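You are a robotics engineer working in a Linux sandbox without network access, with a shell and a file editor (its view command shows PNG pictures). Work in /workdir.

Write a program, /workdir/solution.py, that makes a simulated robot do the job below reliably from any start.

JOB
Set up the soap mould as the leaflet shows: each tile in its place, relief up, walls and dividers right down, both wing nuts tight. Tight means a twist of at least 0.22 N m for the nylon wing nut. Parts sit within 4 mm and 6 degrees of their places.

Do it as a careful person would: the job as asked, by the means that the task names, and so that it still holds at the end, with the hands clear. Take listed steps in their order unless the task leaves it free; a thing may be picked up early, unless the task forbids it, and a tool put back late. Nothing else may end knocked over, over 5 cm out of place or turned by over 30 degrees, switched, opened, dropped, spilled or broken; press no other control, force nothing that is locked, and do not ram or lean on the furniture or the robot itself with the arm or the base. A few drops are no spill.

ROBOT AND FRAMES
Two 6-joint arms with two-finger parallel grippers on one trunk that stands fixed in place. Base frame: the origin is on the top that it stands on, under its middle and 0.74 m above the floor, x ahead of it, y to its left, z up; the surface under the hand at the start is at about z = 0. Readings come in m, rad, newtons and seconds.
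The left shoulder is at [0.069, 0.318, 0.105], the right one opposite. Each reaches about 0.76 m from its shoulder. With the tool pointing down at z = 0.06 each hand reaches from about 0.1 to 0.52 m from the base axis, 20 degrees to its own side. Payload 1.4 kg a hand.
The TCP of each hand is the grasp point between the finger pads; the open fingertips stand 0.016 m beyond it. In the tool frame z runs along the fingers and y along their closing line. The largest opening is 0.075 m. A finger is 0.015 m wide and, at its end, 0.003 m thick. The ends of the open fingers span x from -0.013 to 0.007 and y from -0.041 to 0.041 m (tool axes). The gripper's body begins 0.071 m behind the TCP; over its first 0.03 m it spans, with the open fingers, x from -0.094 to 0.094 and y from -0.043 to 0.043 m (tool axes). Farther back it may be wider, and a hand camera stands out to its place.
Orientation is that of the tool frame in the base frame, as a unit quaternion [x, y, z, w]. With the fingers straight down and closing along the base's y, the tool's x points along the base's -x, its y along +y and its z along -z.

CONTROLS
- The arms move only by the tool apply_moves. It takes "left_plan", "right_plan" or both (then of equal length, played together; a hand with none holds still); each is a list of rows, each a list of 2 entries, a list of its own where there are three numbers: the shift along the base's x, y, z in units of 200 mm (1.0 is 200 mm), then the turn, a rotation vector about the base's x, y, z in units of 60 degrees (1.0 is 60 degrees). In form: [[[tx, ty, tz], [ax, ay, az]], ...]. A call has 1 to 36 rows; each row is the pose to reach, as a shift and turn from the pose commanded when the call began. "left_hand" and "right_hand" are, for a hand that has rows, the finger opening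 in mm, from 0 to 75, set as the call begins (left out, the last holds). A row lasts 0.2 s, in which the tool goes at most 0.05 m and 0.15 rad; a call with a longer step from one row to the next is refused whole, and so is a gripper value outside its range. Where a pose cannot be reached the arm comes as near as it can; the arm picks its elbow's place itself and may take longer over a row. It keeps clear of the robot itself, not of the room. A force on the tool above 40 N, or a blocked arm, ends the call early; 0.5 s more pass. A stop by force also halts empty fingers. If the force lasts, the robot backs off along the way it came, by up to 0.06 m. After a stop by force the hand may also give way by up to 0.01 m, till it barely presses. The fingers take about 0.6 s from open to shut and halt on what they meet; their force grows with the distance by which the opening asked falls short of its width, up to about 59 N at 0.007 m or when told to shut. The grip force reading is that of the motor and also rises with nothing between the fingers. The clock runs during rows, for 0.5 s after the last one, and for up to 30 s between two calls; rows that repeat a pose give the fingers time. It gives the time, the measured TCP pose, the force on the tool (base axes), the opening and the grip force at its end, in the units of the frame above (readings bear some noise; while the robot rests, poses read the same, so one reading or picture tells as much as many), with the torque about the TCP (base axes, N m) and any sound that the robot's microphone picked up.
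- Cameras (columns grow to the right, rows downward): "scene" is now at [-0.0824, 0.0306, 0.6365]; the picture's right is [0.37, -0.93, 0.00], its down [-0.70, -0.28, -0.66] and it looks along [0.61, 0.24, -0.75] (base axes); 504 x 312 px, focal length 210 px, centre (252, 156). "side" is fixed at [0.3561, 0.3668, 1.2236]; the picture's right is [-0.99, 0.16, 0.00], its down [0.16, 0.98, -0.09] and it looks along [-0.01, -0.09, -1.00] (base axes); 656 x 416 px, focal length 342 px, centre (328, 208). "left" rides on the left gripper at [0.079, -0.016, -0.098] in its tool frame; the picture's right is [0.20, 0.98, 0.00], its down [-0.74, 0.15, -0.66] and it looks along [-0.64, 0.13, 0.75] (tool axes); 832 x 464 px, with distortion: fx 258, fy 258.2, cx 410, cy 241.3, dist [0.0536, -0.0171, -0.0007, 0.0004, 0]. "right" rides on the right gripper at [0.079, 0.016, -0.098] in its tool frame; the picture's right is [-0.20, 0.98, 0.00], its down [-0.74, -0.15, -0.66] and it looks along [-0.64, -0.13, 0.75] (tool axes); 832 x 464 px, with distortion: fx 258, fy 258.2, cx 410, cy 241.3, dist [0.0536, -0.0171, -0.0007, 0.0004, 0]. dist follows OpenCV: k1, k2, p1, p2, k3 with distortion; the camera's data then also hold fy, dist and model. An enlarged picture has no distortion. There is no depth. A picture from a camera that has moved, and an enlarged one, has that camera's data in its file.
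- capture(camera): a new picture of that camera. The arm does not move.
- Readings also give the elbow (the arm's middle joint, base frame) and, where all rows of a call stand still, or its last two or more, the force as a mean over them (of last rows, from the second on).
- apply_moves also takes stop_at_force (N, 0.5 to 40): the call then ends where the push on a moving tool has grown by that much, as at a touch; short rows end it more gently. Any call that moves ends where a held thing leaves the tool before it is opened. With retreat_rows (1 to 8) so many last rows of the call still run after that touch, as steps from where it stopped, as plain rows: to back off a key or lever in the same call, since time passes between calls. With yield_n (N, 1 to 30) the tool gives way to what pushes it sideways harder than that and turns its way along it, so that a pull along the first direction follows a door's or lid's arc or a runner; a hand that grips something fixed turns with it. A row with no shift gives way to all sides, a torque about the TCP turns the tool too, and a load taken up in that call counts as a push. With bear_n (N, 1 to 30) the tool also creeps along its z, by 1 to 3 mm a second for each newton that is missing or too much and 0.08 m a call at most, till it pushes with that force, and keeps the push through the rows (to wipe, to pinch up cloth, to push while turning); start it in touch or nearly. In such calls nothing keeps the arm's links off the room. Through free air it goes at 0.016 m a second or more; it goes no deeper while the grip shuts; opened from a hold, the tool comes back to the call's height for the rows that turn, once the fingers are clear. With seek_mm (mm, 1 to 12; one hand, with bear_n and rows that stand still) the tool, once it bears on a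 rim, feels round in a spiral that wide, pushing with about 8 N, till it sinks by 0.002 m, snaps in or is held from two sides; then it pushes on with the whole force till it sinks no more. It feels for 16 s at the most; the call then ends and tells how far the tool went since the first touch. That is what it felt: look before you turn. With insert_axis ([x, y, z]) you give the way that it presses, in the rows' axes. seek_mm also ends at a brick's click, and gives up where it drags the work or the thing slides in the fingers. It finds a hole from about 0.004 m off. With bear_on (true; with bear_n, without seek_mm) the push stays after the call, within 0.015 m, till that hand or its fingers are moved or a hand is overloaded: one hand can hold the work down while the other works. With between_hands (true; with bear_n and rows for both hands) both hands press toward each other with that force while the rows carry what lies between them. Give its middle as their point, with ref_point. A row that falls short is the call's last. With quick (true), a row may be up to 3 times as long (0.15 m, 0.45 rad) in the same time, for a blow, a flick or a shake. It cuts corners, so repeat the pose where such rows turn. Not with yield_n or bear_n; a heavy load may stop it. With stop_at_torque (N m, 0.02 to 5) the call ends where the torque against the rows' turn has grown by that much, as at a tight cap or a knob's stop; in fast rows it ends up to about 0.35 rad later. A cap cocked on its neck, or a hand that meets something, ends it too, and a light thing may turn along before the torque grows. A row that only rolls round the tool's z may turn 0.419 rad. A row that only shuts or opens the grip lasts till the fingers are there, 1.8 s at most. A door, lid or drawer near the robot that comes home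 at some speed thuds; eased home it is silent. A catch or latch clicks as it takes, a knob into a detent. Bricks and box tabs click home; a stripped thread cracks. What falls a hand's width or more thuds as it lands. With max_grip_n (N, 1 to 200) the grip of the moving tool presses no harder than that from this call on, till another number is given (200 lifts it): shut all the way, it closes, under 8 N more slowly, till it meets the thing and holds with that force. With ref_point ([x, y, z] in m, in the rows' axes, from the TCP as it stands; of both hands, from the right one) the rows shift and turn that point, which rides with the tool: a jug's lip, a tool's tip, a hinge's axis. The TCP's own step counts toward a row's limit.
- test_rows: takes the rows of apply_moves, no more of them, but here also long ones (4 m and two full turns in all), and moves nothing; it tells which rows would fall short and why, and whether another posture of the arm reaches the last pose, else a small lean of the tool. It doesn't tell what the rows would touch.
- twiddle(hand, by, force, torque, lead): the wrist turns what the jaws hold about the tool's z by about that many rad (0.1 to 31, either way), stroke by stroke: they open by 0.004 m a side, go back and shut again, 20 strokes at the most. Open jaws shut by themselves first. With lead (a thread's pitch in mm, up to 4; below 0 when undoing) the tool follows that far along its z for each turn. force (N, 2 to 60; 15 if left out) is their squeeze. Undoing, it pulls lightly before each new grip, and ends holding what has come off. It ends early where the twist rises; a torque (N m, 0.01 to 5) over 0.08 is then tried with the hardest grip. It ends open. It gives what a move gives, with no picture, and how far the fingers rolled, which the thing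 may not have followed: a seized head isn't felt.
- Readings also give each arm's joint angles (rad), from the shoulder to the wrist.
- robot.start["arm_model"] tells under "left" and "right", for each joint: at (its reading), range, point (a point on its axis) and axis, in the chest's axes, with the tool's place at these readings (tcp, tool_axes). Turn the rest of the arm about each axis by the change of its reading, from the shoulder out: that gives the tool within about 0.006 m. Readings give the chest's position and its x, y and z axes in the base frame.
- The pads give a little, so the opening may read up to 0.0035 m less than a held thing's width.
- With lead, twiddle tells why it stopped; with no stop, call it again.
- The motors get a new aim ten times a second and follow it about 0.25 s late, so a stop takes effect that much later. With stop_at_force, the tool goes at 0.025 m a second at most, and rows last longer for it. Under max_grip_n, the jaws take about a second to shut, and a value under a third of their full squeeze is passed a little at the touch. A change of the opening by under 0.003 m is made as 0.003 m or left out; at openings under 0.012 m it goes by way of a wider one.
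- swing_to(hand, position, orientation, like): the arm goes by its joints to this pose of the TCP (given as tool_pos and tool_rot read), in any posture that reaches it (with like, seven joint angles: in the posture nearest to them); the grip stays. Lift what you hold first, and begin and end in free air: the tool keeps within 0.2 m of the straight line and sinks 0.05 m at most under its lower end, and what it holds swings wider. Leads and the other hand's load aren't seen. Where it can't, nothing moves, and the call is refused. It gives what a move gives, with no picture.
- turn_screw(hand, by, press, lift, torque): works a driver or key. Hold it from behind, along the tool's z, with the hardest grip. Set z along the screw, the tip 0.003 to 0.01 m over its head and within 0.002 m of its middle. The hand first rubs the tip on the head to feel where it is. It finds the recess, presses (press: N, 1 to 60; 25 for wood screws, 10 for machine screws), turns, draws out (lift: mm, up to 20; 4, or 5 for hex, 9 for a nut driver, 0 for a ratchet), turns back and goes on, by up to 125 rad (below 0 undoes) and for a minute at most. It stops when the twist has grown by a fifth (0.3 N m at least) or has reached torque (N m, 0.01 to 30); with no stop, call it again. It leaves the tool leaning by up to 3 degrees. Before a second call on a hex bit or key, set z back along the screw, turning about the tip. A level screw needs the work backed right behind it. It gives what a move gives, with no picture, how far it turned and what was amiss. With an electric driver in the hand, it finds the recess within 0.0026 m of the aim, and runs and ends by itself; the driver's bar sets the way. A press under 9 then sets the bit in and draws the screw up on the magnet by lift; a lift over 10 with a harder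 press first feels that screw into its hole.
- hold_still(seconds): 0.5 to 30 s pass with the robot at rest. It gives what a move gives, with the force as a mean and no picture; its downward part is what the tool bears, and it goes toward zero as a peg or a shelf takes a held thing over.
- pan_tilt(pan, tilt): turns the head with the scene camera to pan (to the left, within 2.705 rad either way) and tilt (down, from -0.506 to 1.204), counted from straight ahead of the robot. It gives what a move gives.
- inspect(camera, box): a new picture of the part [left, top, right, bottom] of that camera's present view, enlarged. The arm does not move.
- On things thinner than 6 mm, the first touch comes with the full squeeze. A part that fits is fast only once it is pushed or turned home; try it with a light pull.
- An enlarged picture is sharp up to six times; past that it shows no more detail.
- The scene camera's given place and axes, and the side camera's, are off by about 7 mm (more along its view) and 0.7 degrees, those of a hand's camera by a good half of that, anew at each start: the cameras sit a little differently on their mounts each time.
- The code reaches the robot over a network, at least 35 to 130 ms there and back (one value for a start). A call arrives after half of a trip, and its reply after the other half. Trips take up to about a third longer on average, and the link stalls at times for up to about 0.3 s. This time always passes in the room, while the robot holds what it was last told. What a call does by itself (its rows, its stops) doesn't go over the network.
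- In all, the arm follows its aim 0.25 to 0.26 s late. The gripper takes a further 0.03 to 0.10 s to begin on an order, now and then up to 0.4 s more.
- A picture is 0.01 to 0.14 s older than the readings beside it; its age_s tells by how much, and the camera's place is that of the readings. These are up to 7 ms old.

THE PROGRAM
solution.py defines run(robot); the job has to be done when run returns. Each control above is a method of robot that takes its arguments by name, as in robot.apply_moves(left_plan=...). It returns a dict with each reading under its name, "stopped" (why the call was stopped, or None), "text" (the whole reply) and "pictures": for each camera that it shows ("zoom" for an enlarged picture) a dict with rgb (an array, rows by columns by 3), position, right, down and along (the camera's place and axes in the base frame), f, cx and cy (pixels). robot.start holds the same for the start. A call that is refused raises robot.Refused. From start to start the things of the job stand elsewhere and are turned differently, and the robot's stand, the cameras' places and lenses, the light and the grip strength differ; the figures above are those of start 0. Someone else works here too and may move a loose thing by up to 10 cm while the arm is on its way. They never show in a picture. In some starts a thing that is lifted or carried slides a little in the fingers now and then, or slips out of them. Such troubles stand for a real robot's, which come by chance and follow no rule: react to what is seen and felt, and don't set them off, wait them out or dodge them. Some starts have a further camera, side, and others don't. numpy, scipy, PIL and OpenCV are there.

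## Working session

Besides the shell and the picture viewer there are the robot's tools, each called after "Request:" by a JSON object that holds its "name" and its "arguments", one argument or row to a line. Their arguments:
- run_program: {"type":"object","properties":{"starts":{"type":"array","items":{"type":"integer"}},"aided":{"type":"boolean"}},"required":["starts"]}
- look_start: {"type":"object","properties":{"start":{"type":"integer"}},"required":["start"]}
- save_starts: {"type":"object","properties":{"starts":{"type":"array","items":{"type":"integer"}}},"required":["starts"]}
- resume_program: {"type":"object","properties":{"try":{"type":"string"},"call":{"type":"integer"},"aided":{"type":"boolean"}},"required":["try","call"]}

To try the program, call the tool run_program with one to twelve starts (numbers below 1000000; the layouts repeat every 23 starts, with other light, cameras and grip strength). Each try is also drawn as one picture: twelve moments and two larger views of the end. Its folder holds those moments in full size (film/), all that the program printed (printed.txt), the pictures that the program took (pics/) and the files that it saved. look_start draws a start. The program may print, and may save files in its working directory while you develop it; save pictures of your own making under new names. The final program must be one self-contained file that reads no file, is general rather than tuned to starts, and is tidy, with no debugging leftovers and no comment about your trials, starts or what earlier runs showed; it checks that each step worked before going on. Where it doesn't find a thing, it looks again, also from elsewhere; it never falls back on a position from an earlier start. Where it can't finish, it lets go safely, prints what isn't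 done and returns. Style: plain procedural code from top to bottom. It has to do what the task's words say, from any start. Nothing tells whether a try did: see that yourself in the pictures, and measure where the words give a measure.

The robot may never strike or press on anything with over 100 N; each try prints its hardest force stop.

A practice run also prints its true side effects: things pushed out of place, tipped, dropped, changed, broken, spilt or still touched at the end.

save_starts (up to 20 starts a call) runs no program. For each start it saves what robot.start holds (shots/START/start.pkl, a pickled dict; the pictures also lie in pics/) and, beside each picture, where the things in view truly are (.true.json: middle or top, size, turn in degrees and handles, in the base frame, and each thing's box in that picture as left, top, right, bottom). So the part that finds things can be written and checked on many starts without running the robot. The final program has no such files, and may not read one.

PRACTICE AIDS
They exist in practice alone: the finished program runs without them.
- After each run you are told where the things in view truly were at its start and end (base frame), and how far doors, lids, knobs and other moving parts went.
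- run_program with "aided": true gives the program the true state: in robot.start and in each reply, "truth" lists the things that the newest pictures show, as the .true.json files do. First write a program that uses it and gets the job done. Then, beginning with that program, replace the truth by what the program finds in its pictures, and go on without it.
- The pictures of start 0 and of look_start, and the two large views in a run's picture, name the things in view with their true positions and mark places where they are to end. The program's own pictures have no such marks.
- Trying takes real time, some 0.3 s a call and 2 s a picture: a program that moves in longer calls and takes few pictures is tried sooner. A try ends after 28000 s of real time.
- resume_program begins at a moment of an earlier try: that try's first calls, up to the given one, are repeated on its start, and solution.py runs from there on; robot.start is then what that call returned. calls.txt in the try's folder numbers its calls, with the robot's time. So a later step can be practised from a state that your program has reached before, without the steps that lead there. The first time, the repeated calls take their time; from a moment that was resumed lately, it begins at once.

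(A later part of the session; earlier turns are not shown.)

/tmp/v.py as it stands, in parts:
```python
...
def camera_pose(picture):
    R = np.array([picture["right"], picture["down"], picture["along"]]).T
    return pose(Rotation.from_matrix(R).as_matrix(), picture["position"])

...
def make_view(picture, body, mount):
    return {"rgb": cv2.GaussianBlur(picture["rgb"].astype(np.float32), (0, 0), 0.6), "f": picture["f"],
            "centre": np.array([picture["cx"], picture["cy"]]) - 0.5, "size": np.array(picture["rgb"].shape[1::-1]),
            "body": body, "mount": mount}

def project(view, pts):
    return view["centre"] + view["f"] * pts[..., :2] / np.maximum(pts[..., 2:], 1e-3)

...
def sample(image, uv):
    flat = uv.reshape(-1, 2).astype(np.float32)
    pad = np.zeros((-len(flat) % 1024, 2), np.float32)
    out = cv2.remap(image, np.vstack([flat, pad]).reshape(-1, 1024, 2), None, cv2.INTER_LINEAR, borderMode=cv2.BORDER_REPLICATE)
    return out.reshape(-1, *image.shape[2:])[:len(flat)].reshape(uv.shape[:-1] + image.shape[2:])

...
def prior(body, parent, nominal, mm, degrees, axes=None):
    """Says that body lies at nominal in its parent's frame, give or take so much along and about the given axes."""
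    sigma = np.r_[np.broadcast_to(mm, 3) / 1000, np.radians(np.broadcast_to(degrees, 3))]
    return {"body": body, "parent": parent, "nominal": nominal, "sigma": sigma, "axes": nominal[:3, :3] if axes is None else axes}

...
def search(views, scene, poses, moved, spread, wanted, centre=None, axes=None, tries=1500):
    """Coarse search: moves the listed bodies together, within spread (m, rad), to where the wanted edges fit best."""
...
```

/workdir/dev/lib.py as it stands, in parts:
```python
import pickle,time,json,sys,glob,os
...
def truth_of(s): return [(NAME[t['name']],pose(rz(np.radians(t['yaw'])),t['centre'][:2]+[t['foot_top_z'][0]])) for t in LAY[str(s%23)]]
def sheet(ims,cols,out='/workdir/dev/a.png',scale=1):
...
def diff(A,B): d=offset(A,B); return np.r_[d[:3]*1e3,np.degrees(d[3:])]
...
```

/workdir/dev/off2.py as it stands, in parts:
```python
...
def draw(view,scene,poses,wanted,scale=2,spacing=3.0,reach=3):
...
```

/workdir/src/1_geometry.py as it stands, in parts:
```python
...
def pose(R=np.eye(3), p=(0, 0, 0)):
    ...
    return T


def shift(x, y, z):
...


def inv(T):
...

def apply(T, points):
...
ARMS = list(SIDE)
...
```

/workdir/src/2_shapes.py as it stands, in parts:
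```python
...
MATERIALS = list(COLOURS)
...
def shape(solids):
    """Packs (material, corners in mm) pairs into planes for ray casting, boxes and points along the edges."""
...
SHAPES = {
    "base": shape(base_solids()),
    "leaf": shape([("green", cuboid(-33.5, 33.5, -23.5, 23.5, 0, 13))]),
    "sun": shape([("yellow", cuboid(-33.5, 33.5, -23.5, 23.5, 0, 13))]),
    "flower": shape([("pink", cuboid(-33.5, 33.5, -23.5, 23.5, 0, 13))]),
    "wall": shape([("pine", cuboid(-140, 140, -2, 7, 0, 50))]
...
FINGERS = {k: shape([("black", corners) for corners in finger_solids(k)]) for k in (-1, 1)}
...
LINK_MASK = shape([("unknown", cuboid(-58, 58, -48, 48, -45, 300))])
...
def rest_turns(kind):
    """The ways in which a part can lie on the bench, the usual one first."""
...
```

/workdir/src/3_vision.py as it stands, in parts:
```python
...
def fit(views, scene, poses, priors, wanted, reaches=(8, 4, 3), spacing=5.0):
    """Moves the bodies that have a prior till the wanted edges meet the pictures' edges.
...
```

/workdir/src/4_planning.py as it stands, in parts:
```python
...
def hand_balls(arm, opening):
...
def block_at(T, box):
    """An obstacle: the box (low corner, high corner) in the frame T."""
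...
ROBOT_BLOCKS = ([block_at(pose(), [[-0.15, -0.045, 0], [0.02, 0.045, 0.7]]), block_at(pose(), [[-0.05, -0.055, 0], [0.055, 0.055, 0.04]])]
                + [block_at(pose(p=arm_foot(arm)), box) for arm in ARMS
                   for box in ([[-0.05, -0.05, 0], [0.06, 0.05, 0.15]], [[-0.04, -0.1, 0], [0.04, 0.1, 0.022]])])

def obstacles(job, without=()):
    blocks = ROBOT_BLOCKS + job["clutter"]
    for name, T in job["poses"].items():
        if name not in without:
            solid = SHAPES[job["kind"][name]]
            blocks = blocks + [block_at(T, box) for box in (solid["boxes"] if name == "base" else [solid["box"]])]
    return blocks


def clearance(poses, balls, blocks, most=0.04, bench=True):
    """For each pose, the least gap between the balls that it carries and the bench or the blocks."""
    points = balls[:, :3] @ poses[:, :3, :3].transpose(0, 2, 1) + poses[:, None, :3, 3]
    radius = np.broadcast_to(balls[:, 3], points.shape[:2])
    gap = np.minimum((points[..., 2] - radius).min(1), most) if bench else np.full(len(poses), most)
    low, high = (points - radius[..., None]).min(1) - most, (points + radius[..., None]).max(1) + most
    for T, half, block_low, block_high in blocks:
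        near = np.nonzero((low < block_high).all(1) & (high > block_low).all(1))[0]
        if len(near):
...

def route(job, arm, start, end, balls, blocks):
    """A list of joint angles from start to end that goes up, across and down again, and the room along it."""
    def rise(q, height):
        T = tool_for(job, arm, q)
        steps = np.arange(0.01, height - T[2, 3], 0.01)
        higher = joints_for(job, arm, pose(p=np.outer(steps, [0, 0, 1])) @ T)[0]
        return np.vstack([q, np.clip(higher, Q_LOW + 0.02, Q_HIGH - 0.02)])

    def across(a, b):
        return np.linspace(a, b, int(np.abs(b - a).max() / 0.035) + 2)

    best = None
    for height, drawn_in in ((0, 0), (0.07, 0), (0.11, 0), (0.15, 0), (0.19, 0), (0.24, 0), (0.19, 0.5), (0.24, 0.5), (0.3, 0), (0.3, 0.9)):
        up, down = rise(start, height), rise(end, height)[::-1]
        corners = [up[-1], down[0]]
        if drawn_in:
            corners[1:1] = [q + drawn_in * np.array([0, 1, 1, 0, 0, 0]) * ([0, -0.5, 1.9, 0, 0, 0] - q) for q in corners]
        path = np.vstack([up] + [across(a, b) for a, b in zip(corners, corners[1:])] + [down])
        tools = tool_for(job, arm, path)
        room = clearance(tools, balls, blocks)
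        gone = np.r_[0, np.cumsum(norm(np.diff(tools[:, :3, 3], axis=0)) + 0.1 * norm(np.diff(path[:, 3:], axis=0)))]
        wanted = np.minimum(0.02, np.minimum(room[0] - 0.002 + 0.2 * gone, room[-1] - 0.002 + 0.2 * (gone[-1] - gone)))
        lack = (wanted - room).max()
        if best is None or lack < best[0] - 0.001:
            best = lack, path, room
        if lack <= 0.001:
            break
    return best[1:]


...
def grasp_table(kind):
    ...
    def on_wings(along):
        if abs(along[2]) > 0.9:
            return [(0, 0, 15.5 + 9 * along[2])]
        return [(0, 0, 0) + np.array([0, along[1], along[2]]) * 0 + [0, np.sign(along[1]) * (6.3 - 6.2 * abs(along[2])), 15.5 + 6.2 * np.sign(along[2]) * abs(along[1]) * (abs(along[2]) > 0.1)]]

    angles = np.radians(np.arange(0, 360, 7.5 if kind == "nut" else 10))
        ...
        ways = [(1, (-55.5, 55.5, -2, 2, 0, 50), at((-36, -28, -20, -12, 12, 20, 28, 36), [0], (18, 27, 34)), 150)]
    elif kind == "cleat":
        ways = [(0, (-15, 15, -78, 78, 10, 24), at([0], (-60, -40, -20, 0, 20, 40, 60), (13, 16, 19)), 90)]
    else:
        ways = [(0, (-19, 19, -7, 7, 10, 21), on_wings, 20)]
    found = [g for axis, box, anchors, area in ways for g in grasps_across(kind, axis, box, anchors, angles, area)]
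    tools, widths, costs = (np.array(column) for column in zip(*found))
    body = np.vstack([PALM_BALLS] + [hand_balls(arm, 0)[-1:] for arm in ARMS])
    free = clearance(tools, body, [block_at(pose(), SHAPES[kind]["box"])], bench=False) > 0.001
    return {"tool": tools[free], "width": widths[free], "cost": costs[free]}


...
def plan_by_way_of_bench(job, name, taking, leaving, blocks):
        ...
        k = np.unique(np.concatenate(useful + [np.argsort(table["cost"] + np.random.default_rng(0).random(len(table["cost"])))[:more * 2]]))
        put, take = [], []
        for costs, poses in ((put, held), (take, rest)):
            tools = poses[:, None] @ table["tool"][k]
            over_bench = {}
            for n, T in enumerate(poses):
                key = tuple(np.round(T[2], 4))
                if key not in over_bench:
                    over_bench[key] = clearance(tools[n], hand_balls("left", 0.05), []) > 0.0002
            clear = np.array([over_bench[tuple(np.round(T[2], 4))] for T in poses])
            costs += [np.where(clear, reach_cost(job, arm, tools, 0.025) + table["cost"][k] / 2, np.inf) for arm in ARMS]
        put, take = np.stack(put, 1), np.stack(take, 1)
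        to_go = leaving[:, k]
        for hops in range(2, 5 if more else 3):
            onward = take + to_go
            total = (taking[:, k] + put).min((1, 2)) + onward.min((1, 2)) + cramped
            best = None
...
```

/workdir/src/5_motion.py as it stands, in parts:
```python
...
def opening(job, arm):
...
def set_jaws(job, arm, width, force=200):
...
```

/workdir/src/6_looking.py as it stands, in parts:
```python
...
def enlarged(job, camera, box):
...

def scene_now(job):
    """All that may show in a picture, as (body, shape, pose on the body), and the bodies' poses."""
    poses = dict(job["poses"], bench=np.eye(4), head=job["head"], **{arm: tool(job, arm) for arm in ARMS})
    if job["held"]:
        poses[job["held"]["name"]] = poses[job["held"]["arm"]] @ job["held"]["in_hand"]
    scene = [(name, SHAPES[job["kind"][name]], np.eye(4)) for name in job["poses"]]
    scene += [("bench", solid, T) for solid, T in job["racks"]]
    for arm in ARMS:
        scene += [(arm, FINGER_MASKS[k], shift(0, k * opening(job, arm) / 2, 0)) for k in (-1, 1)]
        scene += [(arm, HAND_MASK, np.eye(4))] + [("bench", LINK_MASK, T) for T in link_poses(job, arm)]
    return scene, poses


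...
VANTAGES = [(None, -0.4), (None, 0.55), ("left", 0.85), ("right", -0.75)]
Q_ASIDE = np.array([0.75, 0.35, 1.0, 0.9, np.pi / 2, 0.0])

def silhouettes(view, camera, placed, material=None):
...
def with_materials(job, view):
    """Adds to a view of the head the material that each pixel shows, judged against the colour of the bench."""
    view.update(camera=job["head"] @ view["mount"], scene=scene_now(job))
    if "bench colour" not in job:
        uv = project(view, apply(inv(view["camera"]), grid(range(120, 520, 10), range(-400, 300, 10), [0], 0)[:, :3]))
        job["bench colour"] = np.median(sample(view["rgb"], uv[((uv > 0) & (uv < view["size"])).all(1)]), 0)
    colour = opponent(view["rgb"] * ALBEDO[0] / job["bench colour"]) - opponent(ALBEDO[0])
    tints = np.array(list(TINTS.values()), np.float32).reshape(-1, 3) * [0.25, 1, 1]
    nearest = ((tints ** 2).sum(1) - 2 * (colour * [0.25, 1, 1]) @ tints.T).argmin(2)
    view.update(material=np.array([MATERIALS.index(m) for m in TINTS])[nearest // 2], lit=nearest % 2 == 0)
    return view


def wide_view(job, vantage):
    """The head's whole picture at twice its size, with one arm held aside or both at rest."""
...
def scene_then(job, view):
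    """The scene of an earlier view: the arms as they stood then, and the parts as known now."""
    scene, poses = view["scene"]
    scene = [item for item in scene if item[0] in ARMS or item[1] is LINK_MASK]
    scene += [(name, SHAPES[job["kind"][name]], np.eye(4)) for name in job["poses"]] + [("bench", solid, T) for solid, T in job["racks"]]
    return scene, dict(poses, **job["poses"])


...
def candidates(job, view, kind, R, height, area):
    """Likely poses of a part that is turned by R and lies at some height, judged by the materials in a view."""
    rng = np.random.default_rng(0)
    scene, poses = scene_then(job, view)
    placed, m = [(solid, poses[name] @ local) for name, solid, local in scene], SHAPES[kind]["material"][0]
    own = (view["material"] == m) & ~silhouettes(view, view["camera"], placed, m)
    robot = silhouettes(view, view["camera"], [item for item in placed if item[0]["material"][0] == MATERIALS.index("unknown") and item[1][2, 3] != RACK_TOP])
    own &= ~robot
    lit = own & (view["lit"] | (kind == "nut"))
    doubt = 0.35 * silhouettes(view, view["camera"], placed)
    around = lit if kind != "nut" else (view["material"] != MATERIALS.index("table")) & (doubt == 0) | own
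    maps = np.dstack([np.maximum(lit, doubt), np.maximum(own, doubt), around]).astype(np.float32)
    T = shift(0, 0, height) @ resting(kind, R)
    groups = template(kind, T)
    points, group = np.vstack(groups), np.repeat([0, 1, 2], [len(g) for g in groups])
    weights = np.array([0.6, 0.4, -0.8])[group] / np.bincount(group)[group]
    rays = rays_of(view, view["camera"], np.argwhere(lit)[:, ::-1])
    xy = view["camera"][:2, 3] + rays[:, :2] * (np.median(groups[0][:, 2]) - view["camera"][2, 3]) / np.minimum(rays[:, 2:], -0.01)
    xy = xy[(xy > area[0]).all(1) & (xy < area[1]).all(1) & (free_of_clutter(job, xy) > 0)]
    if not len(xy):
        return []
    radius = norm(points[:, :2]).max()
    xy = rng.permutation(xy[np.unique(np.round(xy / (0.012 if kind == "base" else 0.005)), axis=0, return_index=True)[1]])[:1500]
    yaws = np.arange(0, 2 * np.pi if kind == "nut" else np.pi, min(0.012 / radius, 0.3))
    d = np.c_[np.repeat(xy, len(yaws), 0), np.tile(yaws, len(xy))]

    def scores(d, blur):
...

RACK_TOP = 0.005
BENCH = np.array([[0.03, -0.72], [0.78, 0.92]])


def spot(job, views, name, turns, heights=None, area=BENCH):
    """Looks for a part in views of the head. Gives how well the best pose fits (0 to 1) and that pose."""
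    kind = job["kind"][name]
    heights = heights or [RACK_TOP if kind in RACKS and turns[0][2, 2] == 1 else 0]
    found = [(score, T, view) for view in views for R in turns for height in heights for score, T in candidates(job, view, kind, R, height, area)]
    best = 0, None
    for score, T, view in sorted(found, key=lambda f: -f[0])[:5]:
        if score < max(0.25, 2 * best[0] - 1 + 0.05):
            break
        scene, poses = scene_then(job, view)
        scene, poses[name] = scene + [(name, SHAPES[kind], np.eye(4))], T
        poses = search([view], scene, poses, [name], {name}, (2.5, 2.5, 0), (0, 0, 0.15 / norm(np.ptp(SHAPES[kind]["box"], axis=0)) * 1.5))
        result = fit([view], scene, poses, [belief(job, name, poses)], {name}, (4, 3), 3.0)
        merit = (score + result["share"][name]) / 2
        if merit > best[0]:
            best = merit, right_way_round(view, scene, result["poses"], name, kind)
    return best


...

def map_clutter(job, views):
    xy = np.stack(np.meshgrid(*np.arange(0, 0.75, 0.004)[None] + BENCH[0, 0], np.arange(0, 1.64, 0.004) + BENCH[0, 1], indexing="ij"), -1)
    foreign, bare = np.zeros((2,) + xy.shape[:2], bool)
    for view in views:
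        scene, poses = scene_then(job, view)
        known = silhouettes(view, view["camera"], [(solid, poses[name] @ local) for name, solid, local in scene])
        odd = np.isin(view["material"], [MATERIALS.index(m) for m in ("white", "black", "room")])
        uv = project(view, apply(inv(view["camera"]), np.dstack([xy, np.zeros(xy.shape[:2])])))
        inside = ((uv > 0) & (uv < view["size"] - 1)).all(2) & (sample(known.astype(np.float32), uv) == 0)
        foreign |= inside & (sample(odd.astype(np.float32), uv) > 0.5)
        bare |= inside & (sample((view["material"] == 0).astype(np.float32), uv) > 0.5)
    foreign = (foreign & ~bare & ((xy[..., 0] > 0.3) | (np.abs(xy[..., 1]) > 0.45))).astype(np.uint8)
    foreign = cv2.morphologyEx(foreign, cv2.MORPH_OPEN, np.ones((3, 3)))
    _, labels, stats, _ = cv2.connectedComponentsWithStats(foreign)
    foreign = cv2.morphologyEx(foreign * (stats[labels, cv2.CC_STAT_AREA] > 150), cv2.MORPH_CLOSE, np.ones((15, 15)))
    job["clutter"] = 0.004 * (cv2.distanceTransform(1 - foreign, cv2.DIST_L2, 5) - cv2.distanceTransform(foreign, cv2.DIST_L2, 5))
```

View /workdir/dev/a.png

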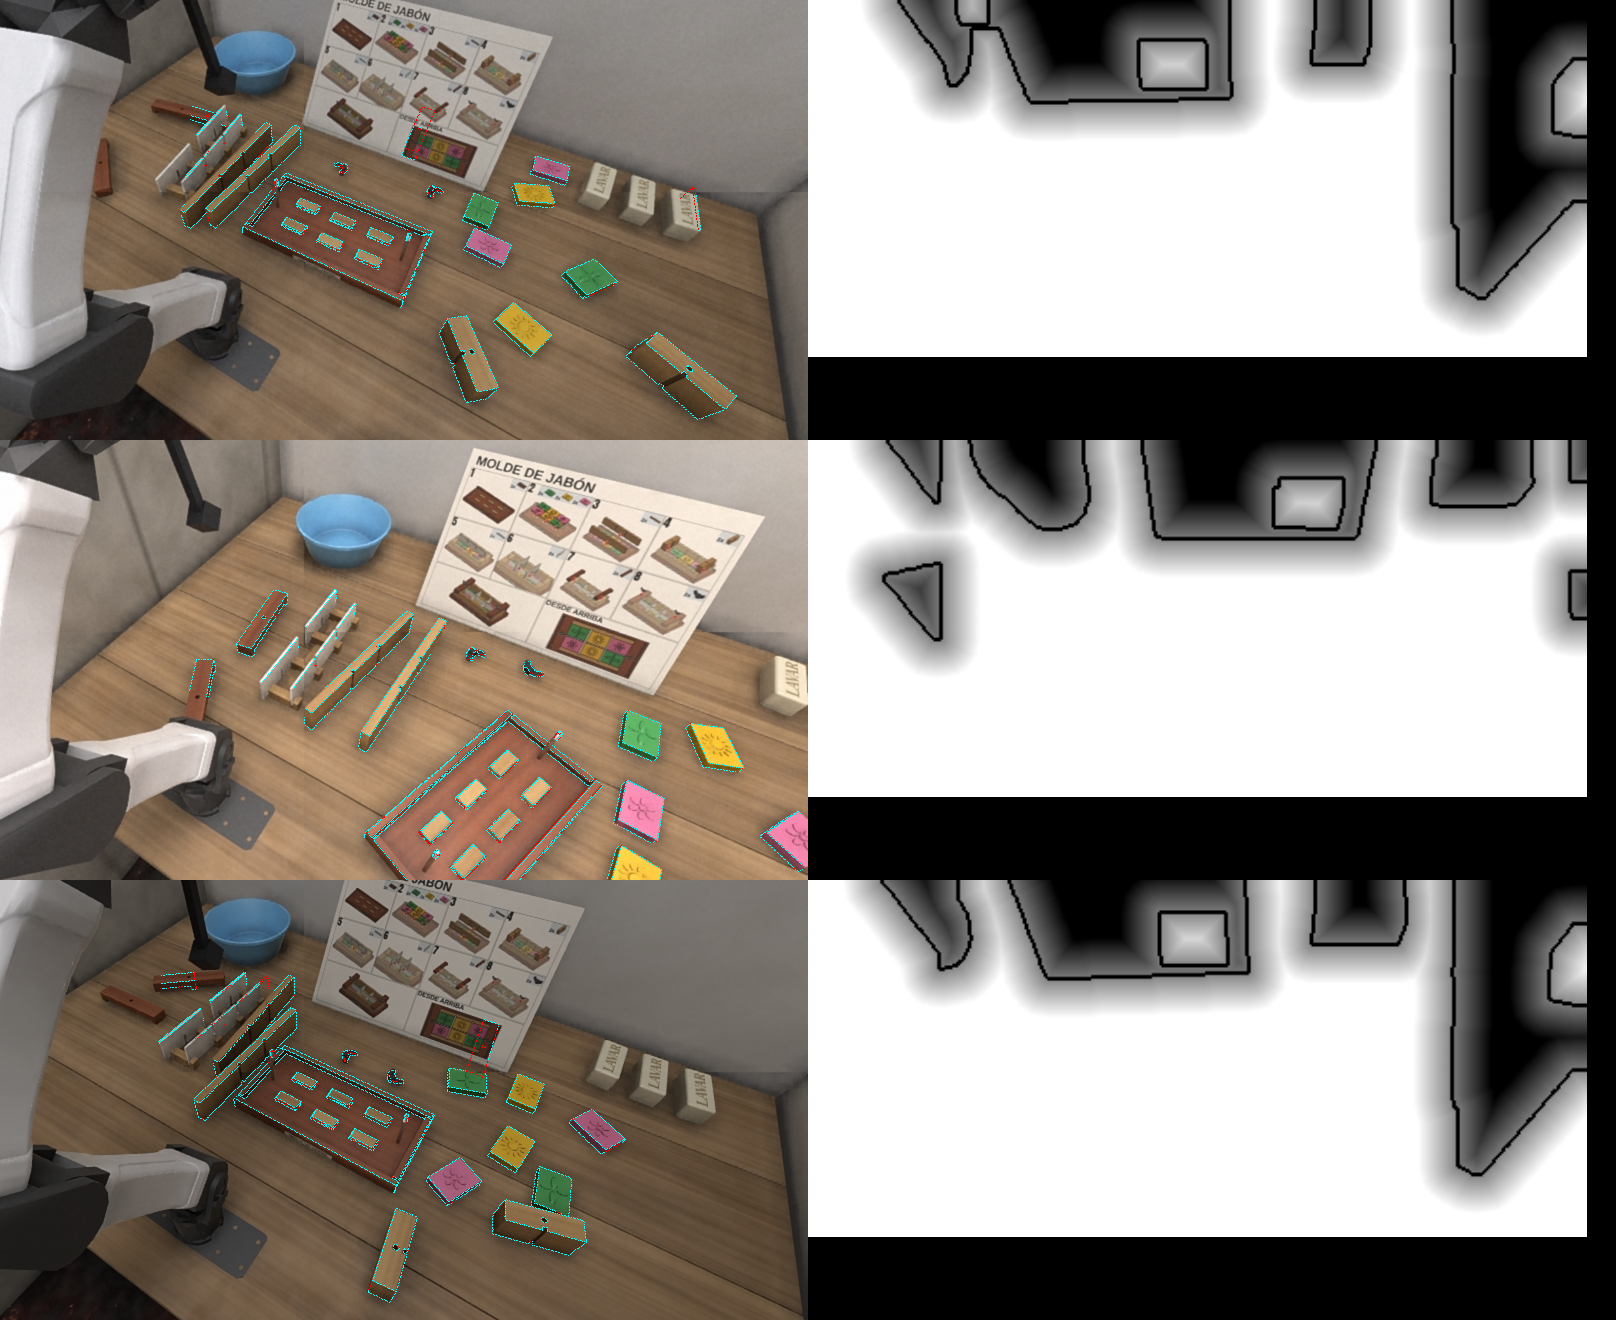

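```bash
cd /workdir && python - <<'E'
exec(open('dev/lib.py').read())
ims=[]
for s in (23,42):
    L=pickle.load(open(f'runs/010_start{s}/log.pkl','rb'))
    for a,o,T,p in L['fingers'][::2]:
        ims.append(p['rgb']); print(a,o,T[:3,3],T[:3,2],p['f'],p['cx'],p['cy'],p['position'],p['along'])
sheet(ims,2)
E
```

```text
left 0.075 [0.29 0.35 0.46] [ 0.97  0.19 -0.14] 431.4 406.9 264.3 [0.19 0.31 0.39] [0.8  0.29 0.53]
right 0.075 [ 0.29 -0.35  0.46] [ 0.97 -0.2  -0.13] 431.4 406.9 264.3 [ 0.19 -0.31  0.4 ] [ 0.79 -0.29  0.54]
left 0.0751 [0.29 0.35 0.46] [ 0.97  0.19 -0.14] 431.4 406.9 264.3 [0.19 0.31 0.4 ] [0.79 0.29 0.53]
right 0.0751 [ 0.29 -0.35  0.46] [ 0.97 -0.19 -0.13] 431.4 406.9 264.3 [ 0.19 -0.31  0.4 ] [ 0.79 -0.29  0.54]
```

```bash
cd /workdir && cat dev/geo5.py dev/geo6.py dev/exp4.py dev/exp6.py; python - <<'E'
exec(open('dev/lib.py').read())
for s in range(23):
    k,T=truth_of(s)[0] if truth_of(s)[0][0]=='base' else [t for t in truth_of(s) if t[0]=='base'][0]
    print(s,T[:2,3].round(3),round(np.degrees(np.arctan2(T[1,0],T[0,0]))),end=' | ')
E
```

```text
import pickle,time,json,sys
src=open('dev/geo3.py').read(); exec(src[:src.index('P0=')]); exec(src[src.index('def truetool'):src.index("if __name__")])
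g2=open('dev/geo2.py').read(); exec(g2[g2.index('def bev'):g2.index('if __name__')])
P0=dict(H=18,rimx=11.4,rimy=11.8,rh=8.86,ch=1.45,px=73,py=26.5,pa=22.1,pb=10.1,ph=6,pc=1.5,sx=122.8,sr=3,top=93.5,L=152,W=78,ch2=3,pc2=3,
  wl=140,wt=7,wh=50,wg=36.5,wgw=2.5,wgd=5, bl=51,bt=15,bh=50,bgw=2.5,bgd=5,bhx=0,bhr=3.6,
  dl=111.5,dt=2,dh=50,dg=36.5,dgw=2.5,dgd=25, sl=55.5,sgw=2.5,sgd=25, cl=78,ct=15,chh=24,cb=12,ci=66,chr=3.6, ta=33.5,tb=23.5,th=15)
def wall(p):
    l,t,h,g,w,d=[p[k] for k in('wl','wt','wh','wg','wgw','wgd')]
    return [('pine',cuboid(-l,l,-t,t-d,0,h))]+[('pine',cuboid(a,b,t-d,t,0,h)) for a,b in[(-l,-g-w),(-g+w,g-w),(g+w,l)]]
def wall2(p): return [(m,[(x,-y,z) for x,y,z in q]) for m,q in wall(p)]
def block(p):
    l,t,h,w,d=[p[k] for k in('bl','bt','bh','bgw','bgd')]
    return [('pine',cuboid(-t+d,t,-l,l,0,h)),('pine',cuboid(-t,-t+d,w,l,0,h)),('pine',cuboid(-t,-t+d,-l,-w,0,h)),('hole',ring(p['bhx'],0,h-1,p['bhr'])+ring(p['bhx'],0,h+.05,p['bhr']))]
def longd(p):
    l,t,h,g,w,d=[p[k] for k in('dl','dt','dh','dg','dgw','dgd')]
    return [('white',cuboid(-l,l,-t,t,0,h-d))]+[('white',cuboid(a,b,-t,t,h-d,h)) for a,b in[(-l,-g-w),(-g+w,g-w),(g+w,l)]]
def shortd(p):
    l,t,h,w,d=[p[k] for k in('sl','dt','dh','sgw','sgd')]
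    return [('white',cuboid(-l,l,-t,t,d,h))]+[('white',cuboid(a,b,-t,t,0,d)) for a,b in[(-l,-w),(w,l)]]
def cleat(p):
    l,t,h,b,i=[p[k] for k in('cl','ct','chh','cb','ci')]
    return [('red',cuboid(-t,t,-l,l,b,h)),('red',cuboid(-t,t,i,l,0,b)),('red',cuboid(-t,t,-l,-i,0,b)),('hole',ring(0,0,h-1,p['chr'])+ring(0,0,h+.05,p['chr']))]
def tile(m): return lambda p:[(m,cuboid(-p['ta'],p['ta'],-p['tb'],p['tb'],0,p['th']))]
FN={'mould base':base_solids,'side wall':wall,'end block':block,'long divider':longd,'short divider':shortd,'clamp cleat':cleat,'sun tile':tile('yellow'),'leaf tile':tile('green'),'flower tile':tile('pink')}
def finger(k):
    sec=lambda z,a,b,t:[(x,k*y,z) for x in(a,b) for y in(-1,t+1)]
    return shape([('unknown',sec(17,8,-6,2.77)+sec(-12.7,8,-28,7.76)),('unknown',sec(-12.7,8,-28,7.76)+sec(-60,8,-60,27.6))])
FI={k:finger(k) for k in(1,-1)}; body=shape([('unknown',cuboid(-80,10,-60,60,-110,-56))])
if __name__=='__main__':
    lay=json.load(open('dev/layouts.json'))['1']
    poses={};items=[];priors=[];free=[]
    for k,t in enumerate(lay):
        n=t['name']+str(k); poses[n]=pose(rz(np.radians(t['yaw'])),t['centre'][:2]+[t['foot_top_z'][0]]); items.append((n,FN[t['name']],np.eye(4)))
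        if 'wall' in n and len(sys.argv)>1: pass
        priors.append(prior(n,None,poses[n],[1,1,0.4 if 'div' in n else 0.01],[3 if 'div' in n else 0.01,0.01,0.6])); free.append(n)
    names=list(free); views=[]; extra=[]
    cache={fn:shape(fn(P0)) for fn in FN.values()}; scene=[(n,cache[fn],l) for n,fn,l in items]
    for i,l in list(enumerate(L6[:28]))+[(100+i,l) for i,l in enumerate(L) if l['cam'] in SIDE and l['tag']=='base' and i%2==0]:
        a=l['cam']; n=f'c{i//2*2}'
        v=make_view(l['pic'],n,np.eye(4)); v['i']=i; v['only']=names+[n]
        if n not in poses:
            M=nudged(inv(tool_of(l['S'],a))@camera_pose(l['pic']),DM[a]); poses[n]=truetool(l['S'],a)@M
            ex=[(n,FI[k],inv(M)@pose(None,[0,k*0.0375,0])) for k in FI]+[(n,body,inv(M))]; extra+=ex
            priors.append(prior(n,None,poses[n],4,1)); free.append(n)
            ps=search([v],scene+ex,poses,[n],[.003,.003,.003,.01,.01,.01],names)
            r=fit([v],scene+ex,ps,priors[-1:],[n],names); poses=r['poses']
        views.append(v)
    vary=list(P0)[list(P0).index('wl'):]
    P,poses,scene=bundle(views,items,P0,vary,poses,priors,free,reaches=(8,6,5,4,3,2,2),extra=extra)
    for p in priors[:len(names)]:
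        if 'div' in p['body']: print(p['body'],diff(poses[p['body']],p['nominal']))
    pickle.dump((P,poses),open('dev/geo5.pkl','wb'))
    sheet([draw(v,[s for s in scene+extra if s[0] in v['only']],poses,names,scale=0.72,spacing=1) for v in views if v['i'] in(3,5,7,11,15,21)],3)
import sys
src=open('dev/geo5.py').read(); exec(src[:src.rindex("if __name__")])
P,poses=pickle.load(open('dev/geo5.pkl','rb'))
def ortho(v,C,c,half,z,res,yaw=0):
    n=int(2*half/res); g=(np.arange(n)-n/2+.5)*res
    X=np.stack([*np.meshgrid(g,-g),np.zeros((n,n))],-1)@rz(yaw).T+[c[0],c[1],z]
    im=np.clip(sample(v['rgb'],project(v,apply(inv(C),X))),0,255).astype(np.uint8).copy()
    return im
def grid(im,half,res,step):
    n=im.shape[0]
    for k in np.arange(-int(half/step),int(half/step)+1):
        p=int(n/2+k*step/res); im[p:p+1,::4]=(255,255,0) if k else (255,0,0); im[::4,p:p+1]=(255,255,0) if k else (255,0,0)
    return im
if __name__=='__main__':
    ims=[]
    for i in (17,19):
        v=make_view(L6[i]['pic'],'c',np.eye(4)); C=poses[f'c{i//2*2}']
        g=v['rgb'].mean(2); m=(np.abs(v['rgb'][...,0]-v['rgb'][...,2])<8)&(g<90); m[:,:100]=0; yy,xx=np.nonzero(m); r=rays_of(v,C,np.array([[xx.mean(),yy.mean()]]))[0]
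        c=C[:3,3]+r*(0.005-C[2,3])/r[2]; print(c)
        ims.append(grid(np.clip(ortho(v,C,c,0.03,0.005,0.0001)*1.5,0,255).astype(np.uint8),0.03,0.0001,0.005))
    v=make_view(L6[2]['pic'],'c',np.eye(4)); T=poses['long divider8']
    ims.append(grid(ortho(v,poses['c2'],T[:3,3],0.15,0.017,0.0005,np.radians(4)),0.15,0.0005,0.02))
    sheet(ims,3)
def look_pose(arm,X,dist,az,el):
    # camera at X + dist*(direction), tool chosen so that X is ~25 deg above the optical axis
    d=np.array([np.cos(az)*np.cos(el),np.sin(az)*np.cos(el),-np.sin(el)])
    tilt=np.pi/2-el-0.3
    R=rz(az)@ry(-tilt)@DOWN
    return pose(R,np.array(X)-d*dist-R@np.array([0.079,-0.016*SIDE[arm],-0.098]))
def closeup(robot,arm,X,dist,az,el,zoom,tag):
    T=look_pose(arm,X,dist,az,el)
    if joints_for(arm,T)[1]<0.02 or T[2,3]<0.075: print('skip',tag,T[:3,3],joints_for(arm,T)); return
    U=T.copy(); U[2,3]=max(U[2,3],0.135)
    V=tool(arm); 
    if V[2,3]<0.13: V[2,3]=0.135; move(robot,arm,V,quiet=True)
    if travel(robot,arm,U) is None: return
    if U[2,3]>T[2,3]: move(robot,arm,T,quiet=True)
    p=shot(robot,arm,tag=tag)
    zoom_at(robot,arm,p,X,zoom,tag)
def run(robot):
    note(robot.start)
    b=truth(robot.start,'mould base')[0]; c=np.array(b['centre'])*[1,1,0]
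    B=pose(rz(np.radians(b['yaw'])),c)
    park={a:pose(rz(SIDE[a]*0.9)@ry(-0.6)@DOWN,[0.25,SIDE[a]*0.53,0.25]) for a in SIDE}
    for a in SIDE:
        move(robot,a,pose(ry(-0.4)@DOWN,[0.38,0.3*SIDE[a],0.2]))
    a='right'
    travel(robot,'left',park['left'])
    by=np.radians(b['yaw'])-np.pi
    closeup(robot,a,apply(B,[0.148,0.074,0.02]),0.17,by+0.8,0.75,6,'corner')
    closeup(robot,a,apply(B,[0.148,0.074,0.02]),0.19,by+1.57,0.6,6,'corner')
    closeup(robot,a,apply(B,[-0.148,0.074,0.02]),0.19,by+1.57,0.6,6,'corner')
    closeup(robot,a,apply(B,[0.0,0.027,0.02]),0.19,by+1.57,0.7,6,'pad')
    closeup(robot,a,apply(B,[0.0,0.027,0.02]),0.2,by+0.8,0.8,6,'pad')
    closeup(robot,a,apply(B,[0.0,0.027,0.02]),0.17,by+1.57,1.4,6,'pad')
    save()
import pickle
np.set_printoptions(precision=1,suppress=True,linewidth=200)
def run(robot):
    S=dict(robot.start); a='right'
    def tool(): return pose(Rotation.from_quat(S[a+'_tool_rot']).as_matrix(),S[a+'_tool_pos'])
    def qnow(): return inverse(a,tool())[0]
    st={'C':tool()}
    def send(Ts,**kw):
        C=st['C']
        rows=[[((P[:3,3]-C[:3,3])/0.2).tolist(),(rotvec(P[:3,:3]@C[:3,:3].T)/np.radians(60)).tolist()] for P in Ts]
        S.update(robot.apply_moves(right_plan=rows,**kw)); st['C']=Ts[-1]
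    def swing(T):
        S.update(robot.swing_to(hand=a,position=T[:3,3].tolist(),orientation=Rotation.from_matrix(T[:3,:3]).as_quat().tolist())); st['C']=T
    rng=np.random.default_rng(1); rec={}
    for pi,T0 in enumerate([pose(rz(0.5)@DOWN,[0.38,-0.2,0.10]),pose(rz(0.1)@ry(-0.35)@DOWN,[0.52,-0.22,0.09])]):
        swing(T0)
        if pi==0: print(S['text'])
        for mode in ('naive','vertical','all','slow','deadband'):
            for trial in range(3):
                T=shift(*rng.normal(size=3)*0.004)@T0; q=inverse(a,T)[0]
                up=inverse(a,shift(0,0,0.01)@T)[0]-q
                send([shift(0,0,0.03)@T]*2+[shift(0,0,0.02)@T,shift(0,0,0.01)@T,T])
                c=q.copy(); errs=[]
                for it in range(7):
                    e=q-qnow(); errs.append(offset(tool(),T)*1e3)
                    if mode=='naive': c=c+e; send([forward(a,c)])
                    elif mode=='deadband':
                        c=qnow()+e+np.where(np.abs(e)>0.0015,np.sign(e),0)*np.array([4,7,5,3.5,6,5])*1e-3; send([forward(a,c)])
                    else:
                        b=up if mode=='vertical' else np.where(up<0,-1,1)*np.maximum(np.abs(up),0.022)
                        c=c+e*(0.8 if it<2 else 0.5)
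                        fs=(1,1,0.5,0) if mode!='slow' else (1,1,0.7,0.5,0.35,0.2,0.1,0)
                        send([forward(a,c+b*f) for f in fs])
                errs.append(offset(tool(),T)*1e3)
                P=tool(); d=inverse(a,shift(0,0,-0.004)@T)[0]-q
                send([forward(a,c+d*f) for f in (0.5,1)]); drift=offset(tool(),P)*1e3
                errs=np.array(errs)
                print(pi,mode,'lat',np.hypot(errs[:,0],errs[:,1]),'z',errs[-3:,2],'yaw',errs[-3:,5],'drift',drift)
0 [0.32 0.23] -87 | 1 [ 0.27 -0.02] 166 | 2 [ 0.23 -0.05] 159 | 3 [0.27 0.16] -2 | 4 [0.28 0.  ] 4 | 5 [0.34 0.24] -88 | 6 [ 0.25 -0.04] -11 | 7 [ 0.23 -0.02] 179 | 8 [ 0.27 -0.03] 169 | 9 [0.27 0.03] 55 | 10 [0.27 0.11] -48 | 11 [0.34 0.03] 68 | 12 [ 0.24 -0.01] 180 | 13 [0.28 0.2 ] -89 | 14 [0.31 0.03] -99 | 15 [0.26 0.1 ] 164 | 16 [0.28 0.04] 87 | 17 [0.29 0.18] -96 | 18 [0.26 0.03] 79 | 19 [0.33 0.23] -91 | 20 [0.34 0.11] -92 | 21 [0.22 0.13] 96 | 22 [0.29 0.02] -175 | 
```

```bash
cd /workdir && python - <<'E'
s=open('src/4_planning.py').read()
s=s.replace('''def obstacles(job, without=()):
    blocks = ROBOT_BLOCKS + job["clutter"]
    for name, T in job["poses"].items():
        if name not in without:
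            solid = SHAPES[job["kind"][name]]
            blocks = blocks + [block_at(T, box) for box in (solid["boxes"] if name == "base" else [solid["box"]])]
    return blocks


def clearance(poses, balls, blocks, most=0.04, bench=True):
    """For each pose, the least gap between the balls that it carries and the bench or the blocks."""
    points = balls[:, :3] @ poses[:, :3, :3].transpose(0, 2, 1) + poses[:, None, :3, 3]
    radius = np.broadcast_to(balls[:, 3], points.shape[:2])
    gap = np.minimum((points[..., 2] - radius).min(1), most) if bench else np.full(len(poses), most)
    low, high = (points - radius[..., None]).min(1) - most, (points + radius[..., None]).max(1) + most
    for T, half, block_low, block_high in blocks:
''','''BENCH, CELL = np.array([[0.03, -0.72], [0.78, 0.92]]), 0.004
UNSEEN = block_at(pose(), [[0.12, -1, 0], [1, 1, 0.085]])


def free_of_clutter(clutter, xy):
    """How far each point lies from the bench's edges and from the things on it that are not part of the job."""
    return sample(clutter, (xy - BENCH[0])[..., ::-1] / CELL)


def obstacles(job, without=()):
    blocks = ROBOT_BLOCKS + [block_at(T, solid["box"]) for solid, T in job["racks"]] + ([] if job["surveyed"] else [UNSEEN])
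    for name, T in job["poses"].items():
        if name not in without:
            solid = SHAPES[job["kind"][name]]
            blocks = blocks + [block_at(T, box) for box in (solid["boxes"] if name == "base" else [solid["box"]])]
    return {"blocks": blocks, "clutter": job["clutter"]}


def clearance(poses, balls, around, most=0.04, bench=True):
    """For each pose, the least gap between the balls that it carries and the bench or the obstacles."""
    points = balls[:, :3] @ poses[:, :3, :3].transpose(0, 2, 1) + poses[:, None, :3, 3]
    radius, height = np.broadcast_to(balls[:, 3], points.shape[:2]), points[..., 2]
    gap = np.minimum((height - radius).min(1), most) if bench else np.full(len(poses), most)
    if "clutter" in around:
        beside = free_of_clutter(around["clutter"], points[..., :2]) + 0.3 * np.maximum(height - 0.08, 0)
        gap = np.minimum(gap, (np.maximum(beside, height - 0.32) - radius).min(1))
    low, high = (points - radius[..., None]).min(1) - most, (points + radius[..., None]).max(1) + most
    for T, half, block_low, block_high in around.get("blocks", []):
''')
s=s.replace('[block_at(pose(), SHAPES[kind]["box"])], bench=False)','{"blocks": [block_at(pose(), SHAPES[kind]["box"])]}, bench=False)')
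s=s.replace('hand_balls("left", 0.05), [])','hand_balls("left", 0.05), {})')
head,tail=s.split('def route(')
tail=tail.replace('{"blocks":','{"BLK":').replace('blocks','around').replace('{"BLK":','{"blocks":')
s=head+'def route('+tail
s=s.replace('''        if abs(along[2]) > 0.9:
            return [(0, 0, 15.5 + 9 * along[2])]
        return [(0, 0, 0) + np.array([0, along[1], along[2]]) * 0 + [0, np.sign(along[1]) * (6.3 - 6.2 * abs(along[2])), 15.5 + 6.2 * np.sign(along[2]) * abs(along[1]) * (abs(along[2]) > 0.1)]]
''','''        return [[0, 0, 15.5] + along * depth for depth in (4.5, 7, 10)]
''')
open('src/4_planning.py','w').write(s)
s=open('src/5_motion.py').read()
s=s.replace('blocks','around')
open('src/5_motion.py','w').write(s)
E
grep -n "around\|blocks" src/4_planning.py | head -60
```

```text
59:    blocks = ROBOT_BLOCKS + [block_at(T, solid["box"]) for solid, T in job["racks"]] + ([] if job["surveyed"] else [UNSEEN])
63:            blocks = blocks + [block_at(T, box) for box in (solid["boxes"] if name == "base" else [solid["box"]])]
64:    return {"blocks": blocks, "clutter": job["clutter"]}
67:def clearance(poses, balls, around, most=0.04, bench=True):
72:    if "clutter" in around:
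73:        beside = free_of_clutter(around["clutter"], points[..., :2]) + 0.3 * np.maximum(height - 0.08, 0)
76:    for T, half, block_low, block_high in around.get("blocks", []):
84:def route(job, arm, start, end, balls, around):
103:        room = clearance(tools, balls, around)
164:    free = clearance(tools, body, {"blocks": [block_at(pose(), SHAPES[kind]["box"])]}, bench=False) > 0.001
183:def grasp_costs(job, name, T, around, seat=False, only=None):
195:            room = np.min([clearance(P, balls, around, 0.006) for P in (tools[k], tools[k] @ shift(0, 0, -0.02), tools[k] @ BACK_OFF)], 0)
200:def spots_for(job, name, around):
212:            room = clearance(rest, balls, around, bench=False)
223:def seat_costs(job, name, seat, around):
225:    return goals, np.array([grasp_costs(job, name, goal, around, seat=True) for goal in goals])
228:def plan_by_way_of_bench(job, name, taking, leaving, around):
232:    spots = spots_for(job, name, around)
260:                after = (grasp_costs(job, name, rest[n], around, only=only)[:, k] + to_go).min()
261:                first = taking + grasp_costs(job, name, held[n], around, only=np.isfinite(taking))
276:        around = obstacles(job, [name])
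277:        taking = grasp_costs(job, name, job["poses"][name], around)
281:                    known[n] = seat_costs(job, name, seat, around)
286:                options.append((plan, taking, leaving.min(0), around))
290:    for plan, taking, leaving, around in options:
292:            detour = plan_by_way_of_bench(job, plan["name"], taking, leaving, around)
```

```bash
cd /workdir && python - <<'E'
s=open('src/4_planning.py').read()
s=s.replace('''        return [[0, 0, 15.5] + along * depth for depth in (4.5, 7, 10)]
''','''        (y, z), (way_y, way_z) = np.abs(along[1:]), np.sign(along[1:])
        if z > 0.88:
            return [[0, 0, 15.5] + 7.5 * along]
        return [(0, way_y * (6.3 - 6.2 * z), 15.5 + way_z * 6.2 * y * min(1, 2 * z))]
''')
open('src/4_planning.py','w').write(s)
s=open('src/6_looking.py').read()
a=s.index('RACK_TOP = 0.005'); b=s.index('def spot(')
s=s[:a]+s[b:]
s=s.replace('''Q_ASIDE = np.array(''','''RACK_TOP = 0.005
Q_ASIDE = np.array(''')
s=s.replace('''    scene, poses = scene_then(job, view)
    placed, m = [(solid, poses[name] @ local) for name, solid, local in scene], SHAPES[kind]["material"][0]
    own = (view["material"] == m) & ~silhouettes(view, view["camera"], placed, m)
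    robot = silhouettes(view, view["camera"], [item for item in placed if item[0]["material"][0] == MATERIALS.index("unknown") and item[1][2, 3] != RACK_TOP])
    own &= ~robot
''','''    scene, poses = scene_then(job, view)
    placed, m = [(solid, poses[name] @ local) for name, solid, local in scene], SHAPES[kind]["material"][0]
    own = (view["material"] == m) & ~silhouettes(view, view["camera"], placed, m) & ~(view["robot"] & (MATERIALS[m] in ("white", "black")))
''')
s=s.replace('''    view.update(camera=job["head"] @ view["mount"], scene=scene_now(job))
''','''    scene, poses = scene_now(job)
    view.update(camera=job["head"] @ view["mount"], robot_scene=[item for item in scene if item[0] in ARMS + ["links"]], poses=poses)
    view["robot"] = silhouettes(view, view["camera"], [(solid, poses[name] @ local) for name, solid, local in view["robot_scene"]])
''')
s=s.replace('''    scene, poses = view["scene"]
    scene = [item for item in scene if item[0] in ARMS or item[1] is LINK_MASK]
    scene += [(name, SHAPES[job["kind"][name]], np.eye(4)) for name in job["poses"]] + [("bench", solid, T) for solid, T in job["racks"]]
    return scene, dict(poses, **job["poses"])
''','''    return bench_scene(job) + view["robot_scene"], dict(view["poses"], **job["poses"])
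''')
s=s.replace('''def scene_now(job):''','''def bench_scene(job):
    return [(name, SHAPES[job["kind"][name]], np.eye(4)) for name in job["poses"]] + [("bench", solid, T) for solid, T in job["racks"]]


def scene_now(job):''')
s=s.replace('''bench=np.eye(4), head=''','''bench=np.eye(4), links=np.eye(4), head=''')
s=s.replace('''    scene = [(name, SHAPES[job["kind"][name]], np.eye(4)) for name in job["poses"]]
    scene += [("bench", solid, T) for solid, T in job["racks"]]
''','''    scene = bench_scene(job)
''')
s=s.replace('[("bench", LINK_MASK, T)','[("links", LINK_MASK, T)')
s=s.replace('(free_of_clutter(job, xy) > 0)','(free_of_clutter(job["clutter"], xy) > 0)')
a=s.index('def free_of_clutter(')
s=s[:a]+'''def map_clutter(job, views):
    """Maps the signed distance to the bench's edges and to the tall things on it, with all that these hide."""
    xy = np.stack(np.meshgrid(*[np.arange(low, high, CELL) for low, high in BENCH.T], indexing="ij"), -1)
    foreign, bare = np.zeros((2,) + xy.shape[:2], bool)
    for view in views:
        scene, poses = scene_then(job, view)
        known = silhouettes(view, view["camera"], [(solid, poses[name] @ local) for name, solid, local in scene])
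        odd = np.isin(view["material"], [MATERIALS.index(m) for m in ("white", "black", "room")])
        uv = project(view, apply(inv(view["camera"]), np.dstack([xy, np.zeros(xy.shape[:2])])))
        inside = ((uv > 0) & (uv < view["size"] - 1)).all(2) & (sample(known.astype(np.float32), uv) == 0)
        foreign |= inside & (sample(odd.astype(np.float32), uv) > 0.5)
        bare |= inside & (sample((view["material"] == 0).astype(np.float32), uv) > 0.5)
    foreign = (foreign & ~bare & ((xy[..., 0] > 0.48) | (np.abs(xy[..., 1]) > 0.42))).astype(np.uint8)
    _, labels, stats, _ = cv2.connectedComponentsWithStats(cv2.morphologyEx(foreign, cv2.MORPH_OPEN, np.ones((3, 3))))
    foreign = ((labels > 0) & (stats[labels, cv2.CC_STAT_AREA] > 400)).astype(np.uint8)
    labels = cv2.connectedComponents(1 - cv2.morphologyEx(foreign, cv2.MORPH_CLOSE, np.ones((9, 9))))[1]
    free = (labels == labels[40, 180]).astype(np.uint8)
    job["clutter"] = CELL * (cv2.distanceTransform(free, cv2.DIST_L2, 5) - cv2.distanceTransform(1 - free, cv2.DIST_L2, 5)).clip(-250, 250)


def survey(job, names):
    """Finds the named parts anew, looking from one side after another till all of them show well."""
    merits, views = dict.fromkeys(names, 0), []
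    for name in names:
        job["poses"].pop(name, None)
    for vantages in (VANTAGES[:2], VANTAGES[2:]):
        views += [wide_view(job, vantage) for vantage in vantages]
        for usual in (True, False) if len(views) > 2 else (True,):
            for name in names:
                if merits[name] < (SURE if usual else LIKELY) - 0.15 * (job["kind"][name] == "nut"):
                    turns = rest_turns(job["kind"][name])
                    old = job["poses"].pop(name, None)
                    merit, T = spot(job, views, name, turns[:3 if job["kind"][name] == "nut" else 1] if usual else turns[1:])
                    if merit > max(merits[name], 0.5):
                        merits[name], old = merit, T
                    if old is not None:
                        job["poses"][name] = old
        if all(merits[name] > SURE - 0.15 * (job["kind"][name] == "nut") for name in names):
            break
    return views


SURE, LIKELY = 0.78, 0.65
'''
open('src/6_looking.py','w').write(s)
E
cat > src/7_calibration.py <<'E'

# ---------------------------------------------------------------- calibrating the arms and cameras on the mould's base

def find_mount(job, arm):
    """Finds where a hand's camera truly sits, from its pictures of the fingers."""
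    views, scene, poses = [], [], {"hand": np.eye(4), "camera": job["mount"][arm]}
    nominal = job["mount"][arm]
    for n, width in enumerate((0.075, 0.02)):
        set_jaws(job, arm, width)
        # Each picture gets its own copy of the hand, far from the other.
        away = shift(0, 0, 0)
        views.append((make_view(enlarged(job, arm, (166, 80, 666, 360)), "camera", away),
                      [("hand", FINGERS[k], shift(0, k * opening(job, arm) / 2, 0)) for k in (-1, 1)]))
    found = []
    for view, scene in views:
        start = search([view], scene, poses, ["camera"], {"hand"}, 3.5, 0.1)
        result = fit([view], scene, start, [prior("camera", None, nominal, 4, 0.3)], {"hand"}, (5, 3, 2), 3.0)
        found.append((result["share"]["hand"], result["poses"]["camera"], result["covariance"]["camera"]))
    return found
E
cat > dev/off3.py <<'E'
exec(open('dev/off2.py').read().split("if __name__")[0])
ims=[]
for s in (23,25,28,35,42,44):
    L=pickle.load(open(f'runs/010_start{s}/log.pkl','rb'))
    for a,o,T,p in L['fingers']:
        nominal=inv(T)@camera_pose(p)
        view=make_view(p,'camera',np.eye(4)); scene=[("hand", FINGERS[k], shift(0, k * o / 2, 0)) for k in (-1, 1)]
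        poses={'hand':np.eye(4),'camera':nominal}
        start = search([view], scene, poses, ["camera"], {"hand"}, 3.5, 0.1)
        r = fit([view], scene, start, [prior("camera", None, nominal, 4, 0.3)], {"hand"}, (5, 3, 2), 3.0)
        tip=apply(nominal@inv(r['poses']['camera']),[0,0,0.016])-[0,0,0.016]
        print(s,a,o,round(r['share']['hand'],2),diff(r['poses']['camera'],nominal),'tip',tip*1e3)
        if s in(23,42): ims.append(draw(view,scene,r['poses'],['hand'],scale=1))
sheet(ims,2)
E
python dev/off3.py
```

```text
23 left 0.075 0.81 [-1.04  2.9   2.65 -0.15  0.32  0.21] tip [ 0.46 -2.9  -3.06]
23 left 0.0197 0.62 [ 0.43  3.03  0.51 -0.09  0.14  0.64] tip [-0.57 -2.33 -0.69]
23 right 0.075 0.72 [-0.46 -0.19  0.4  -0.06  0.43 -0.24] tip [-0.32 -0.25 -1.01]
23 right 0.0202 0.57 [ 1.04  0.51 -2.03 -0.05  0.3  -0.08] tip [-1.63 -0.72  1.59]
25 left 0.0749 0.72 [ 3.96 -0.54 -2.92 -0.13  0.33  0.07] tip [-4.6   0.38  2.48]
25 left 0.0197 0.6 [ 3.97 -1.38 -2.49 -0.39  0.12 -0.15] tip [-4.25  0.38  2.43]
25 right 0.0749 0.62 [-0.32 -0.23 -2.58 -0.46  0.63 -0.17] tip [-0.89 -0.94  1.57]
25 right 0.0204 0.53 [-0.04  0.1  -2.62 -0.4   0.47 -0.08] tip [-0.89 -1.01  1.84]
28 left 0.075 0.77 [-2.97  2.41 -0.06  0.16 -0.09  0.51] tip [ 3.26 -1.41  0.13]
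28 left 0.0198 0.61 [-1.55  2.7  -2.25  0.24 -0.09  0.72] tip [ 1.91 -1.26  2.32]
28 right 0.075 0.8 [-3.52 -2.29  2.2   0.08  0.12  0.14] tip [ 3.25  2.62 -2.34]
28 right 0.0195 0.58 [-2.3  -2.63  0.35 -0.09  0.02 -0.18] tip [ 2.31  2.22 -0.4 ]
35 left 0.0749 0.62 [ 4.08 -3.76 -2.7   0.29  0.34 -0.01] tip [-4.79  4.34  2.1 ]
35 left 0.0205 0.59 [ 5.4  -3.32 -4.55  0.38  0.42  0.3 ] tip [-6.16  4.57  3.79]
35 right 0.0749 0.79 [-3.78  0.24  7.03 -0.21  0.19  0.13] tip [ 3.38 -0.47 -7.34]
35 right 0.0202 0.65 [-1.41  0.14  4.04 -0.24 -0.03 -0.14] tip [ 1.51 -0.8  -4.07]
42 left 0.0751 0.83 [-4.16 -0.05  5.32  0.51  0.27  0.23] tip [ 3.72  1.34 -5.81]
42 left 0.0203 0.67 [-2.5  -0.06  3.07  0.49  0.11  0.42] tip [ 2.41  1.58 -3.35]
42 right 0.0751 0.82 [-0.84 -1.85  5.69  0.29  0.08  0.44] tip [ 0.58  3.   -5.72]
42 right 0.02 0.62 [ 1.21 -2.58  3.23  0.03 -0.2  -0.12] tip [-0.78  2.46 -2.94]
44 left 0.0749 0.76 [-1.17  1.71  0.84  0.36  0.5  -0.01] tip [ 0.18 -1.02 -1.61]
44 left 0.0195 0.61 [ 1.25  1.8  -2.14  0.38  0.13  0.31] tip [-1.44 -0.59  1.86]
44 right 0.0749 0.74 [ 2.28  0.75  1.05 -0.22  0.28  0.14] tip [-2.88 -0.99 -1.52]
44 right 0.0205 0.61 [ 5.36  0.6  -2.79 -0.29  0.02 -0.29] tip [-5.31 -1.62  2.68]
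```

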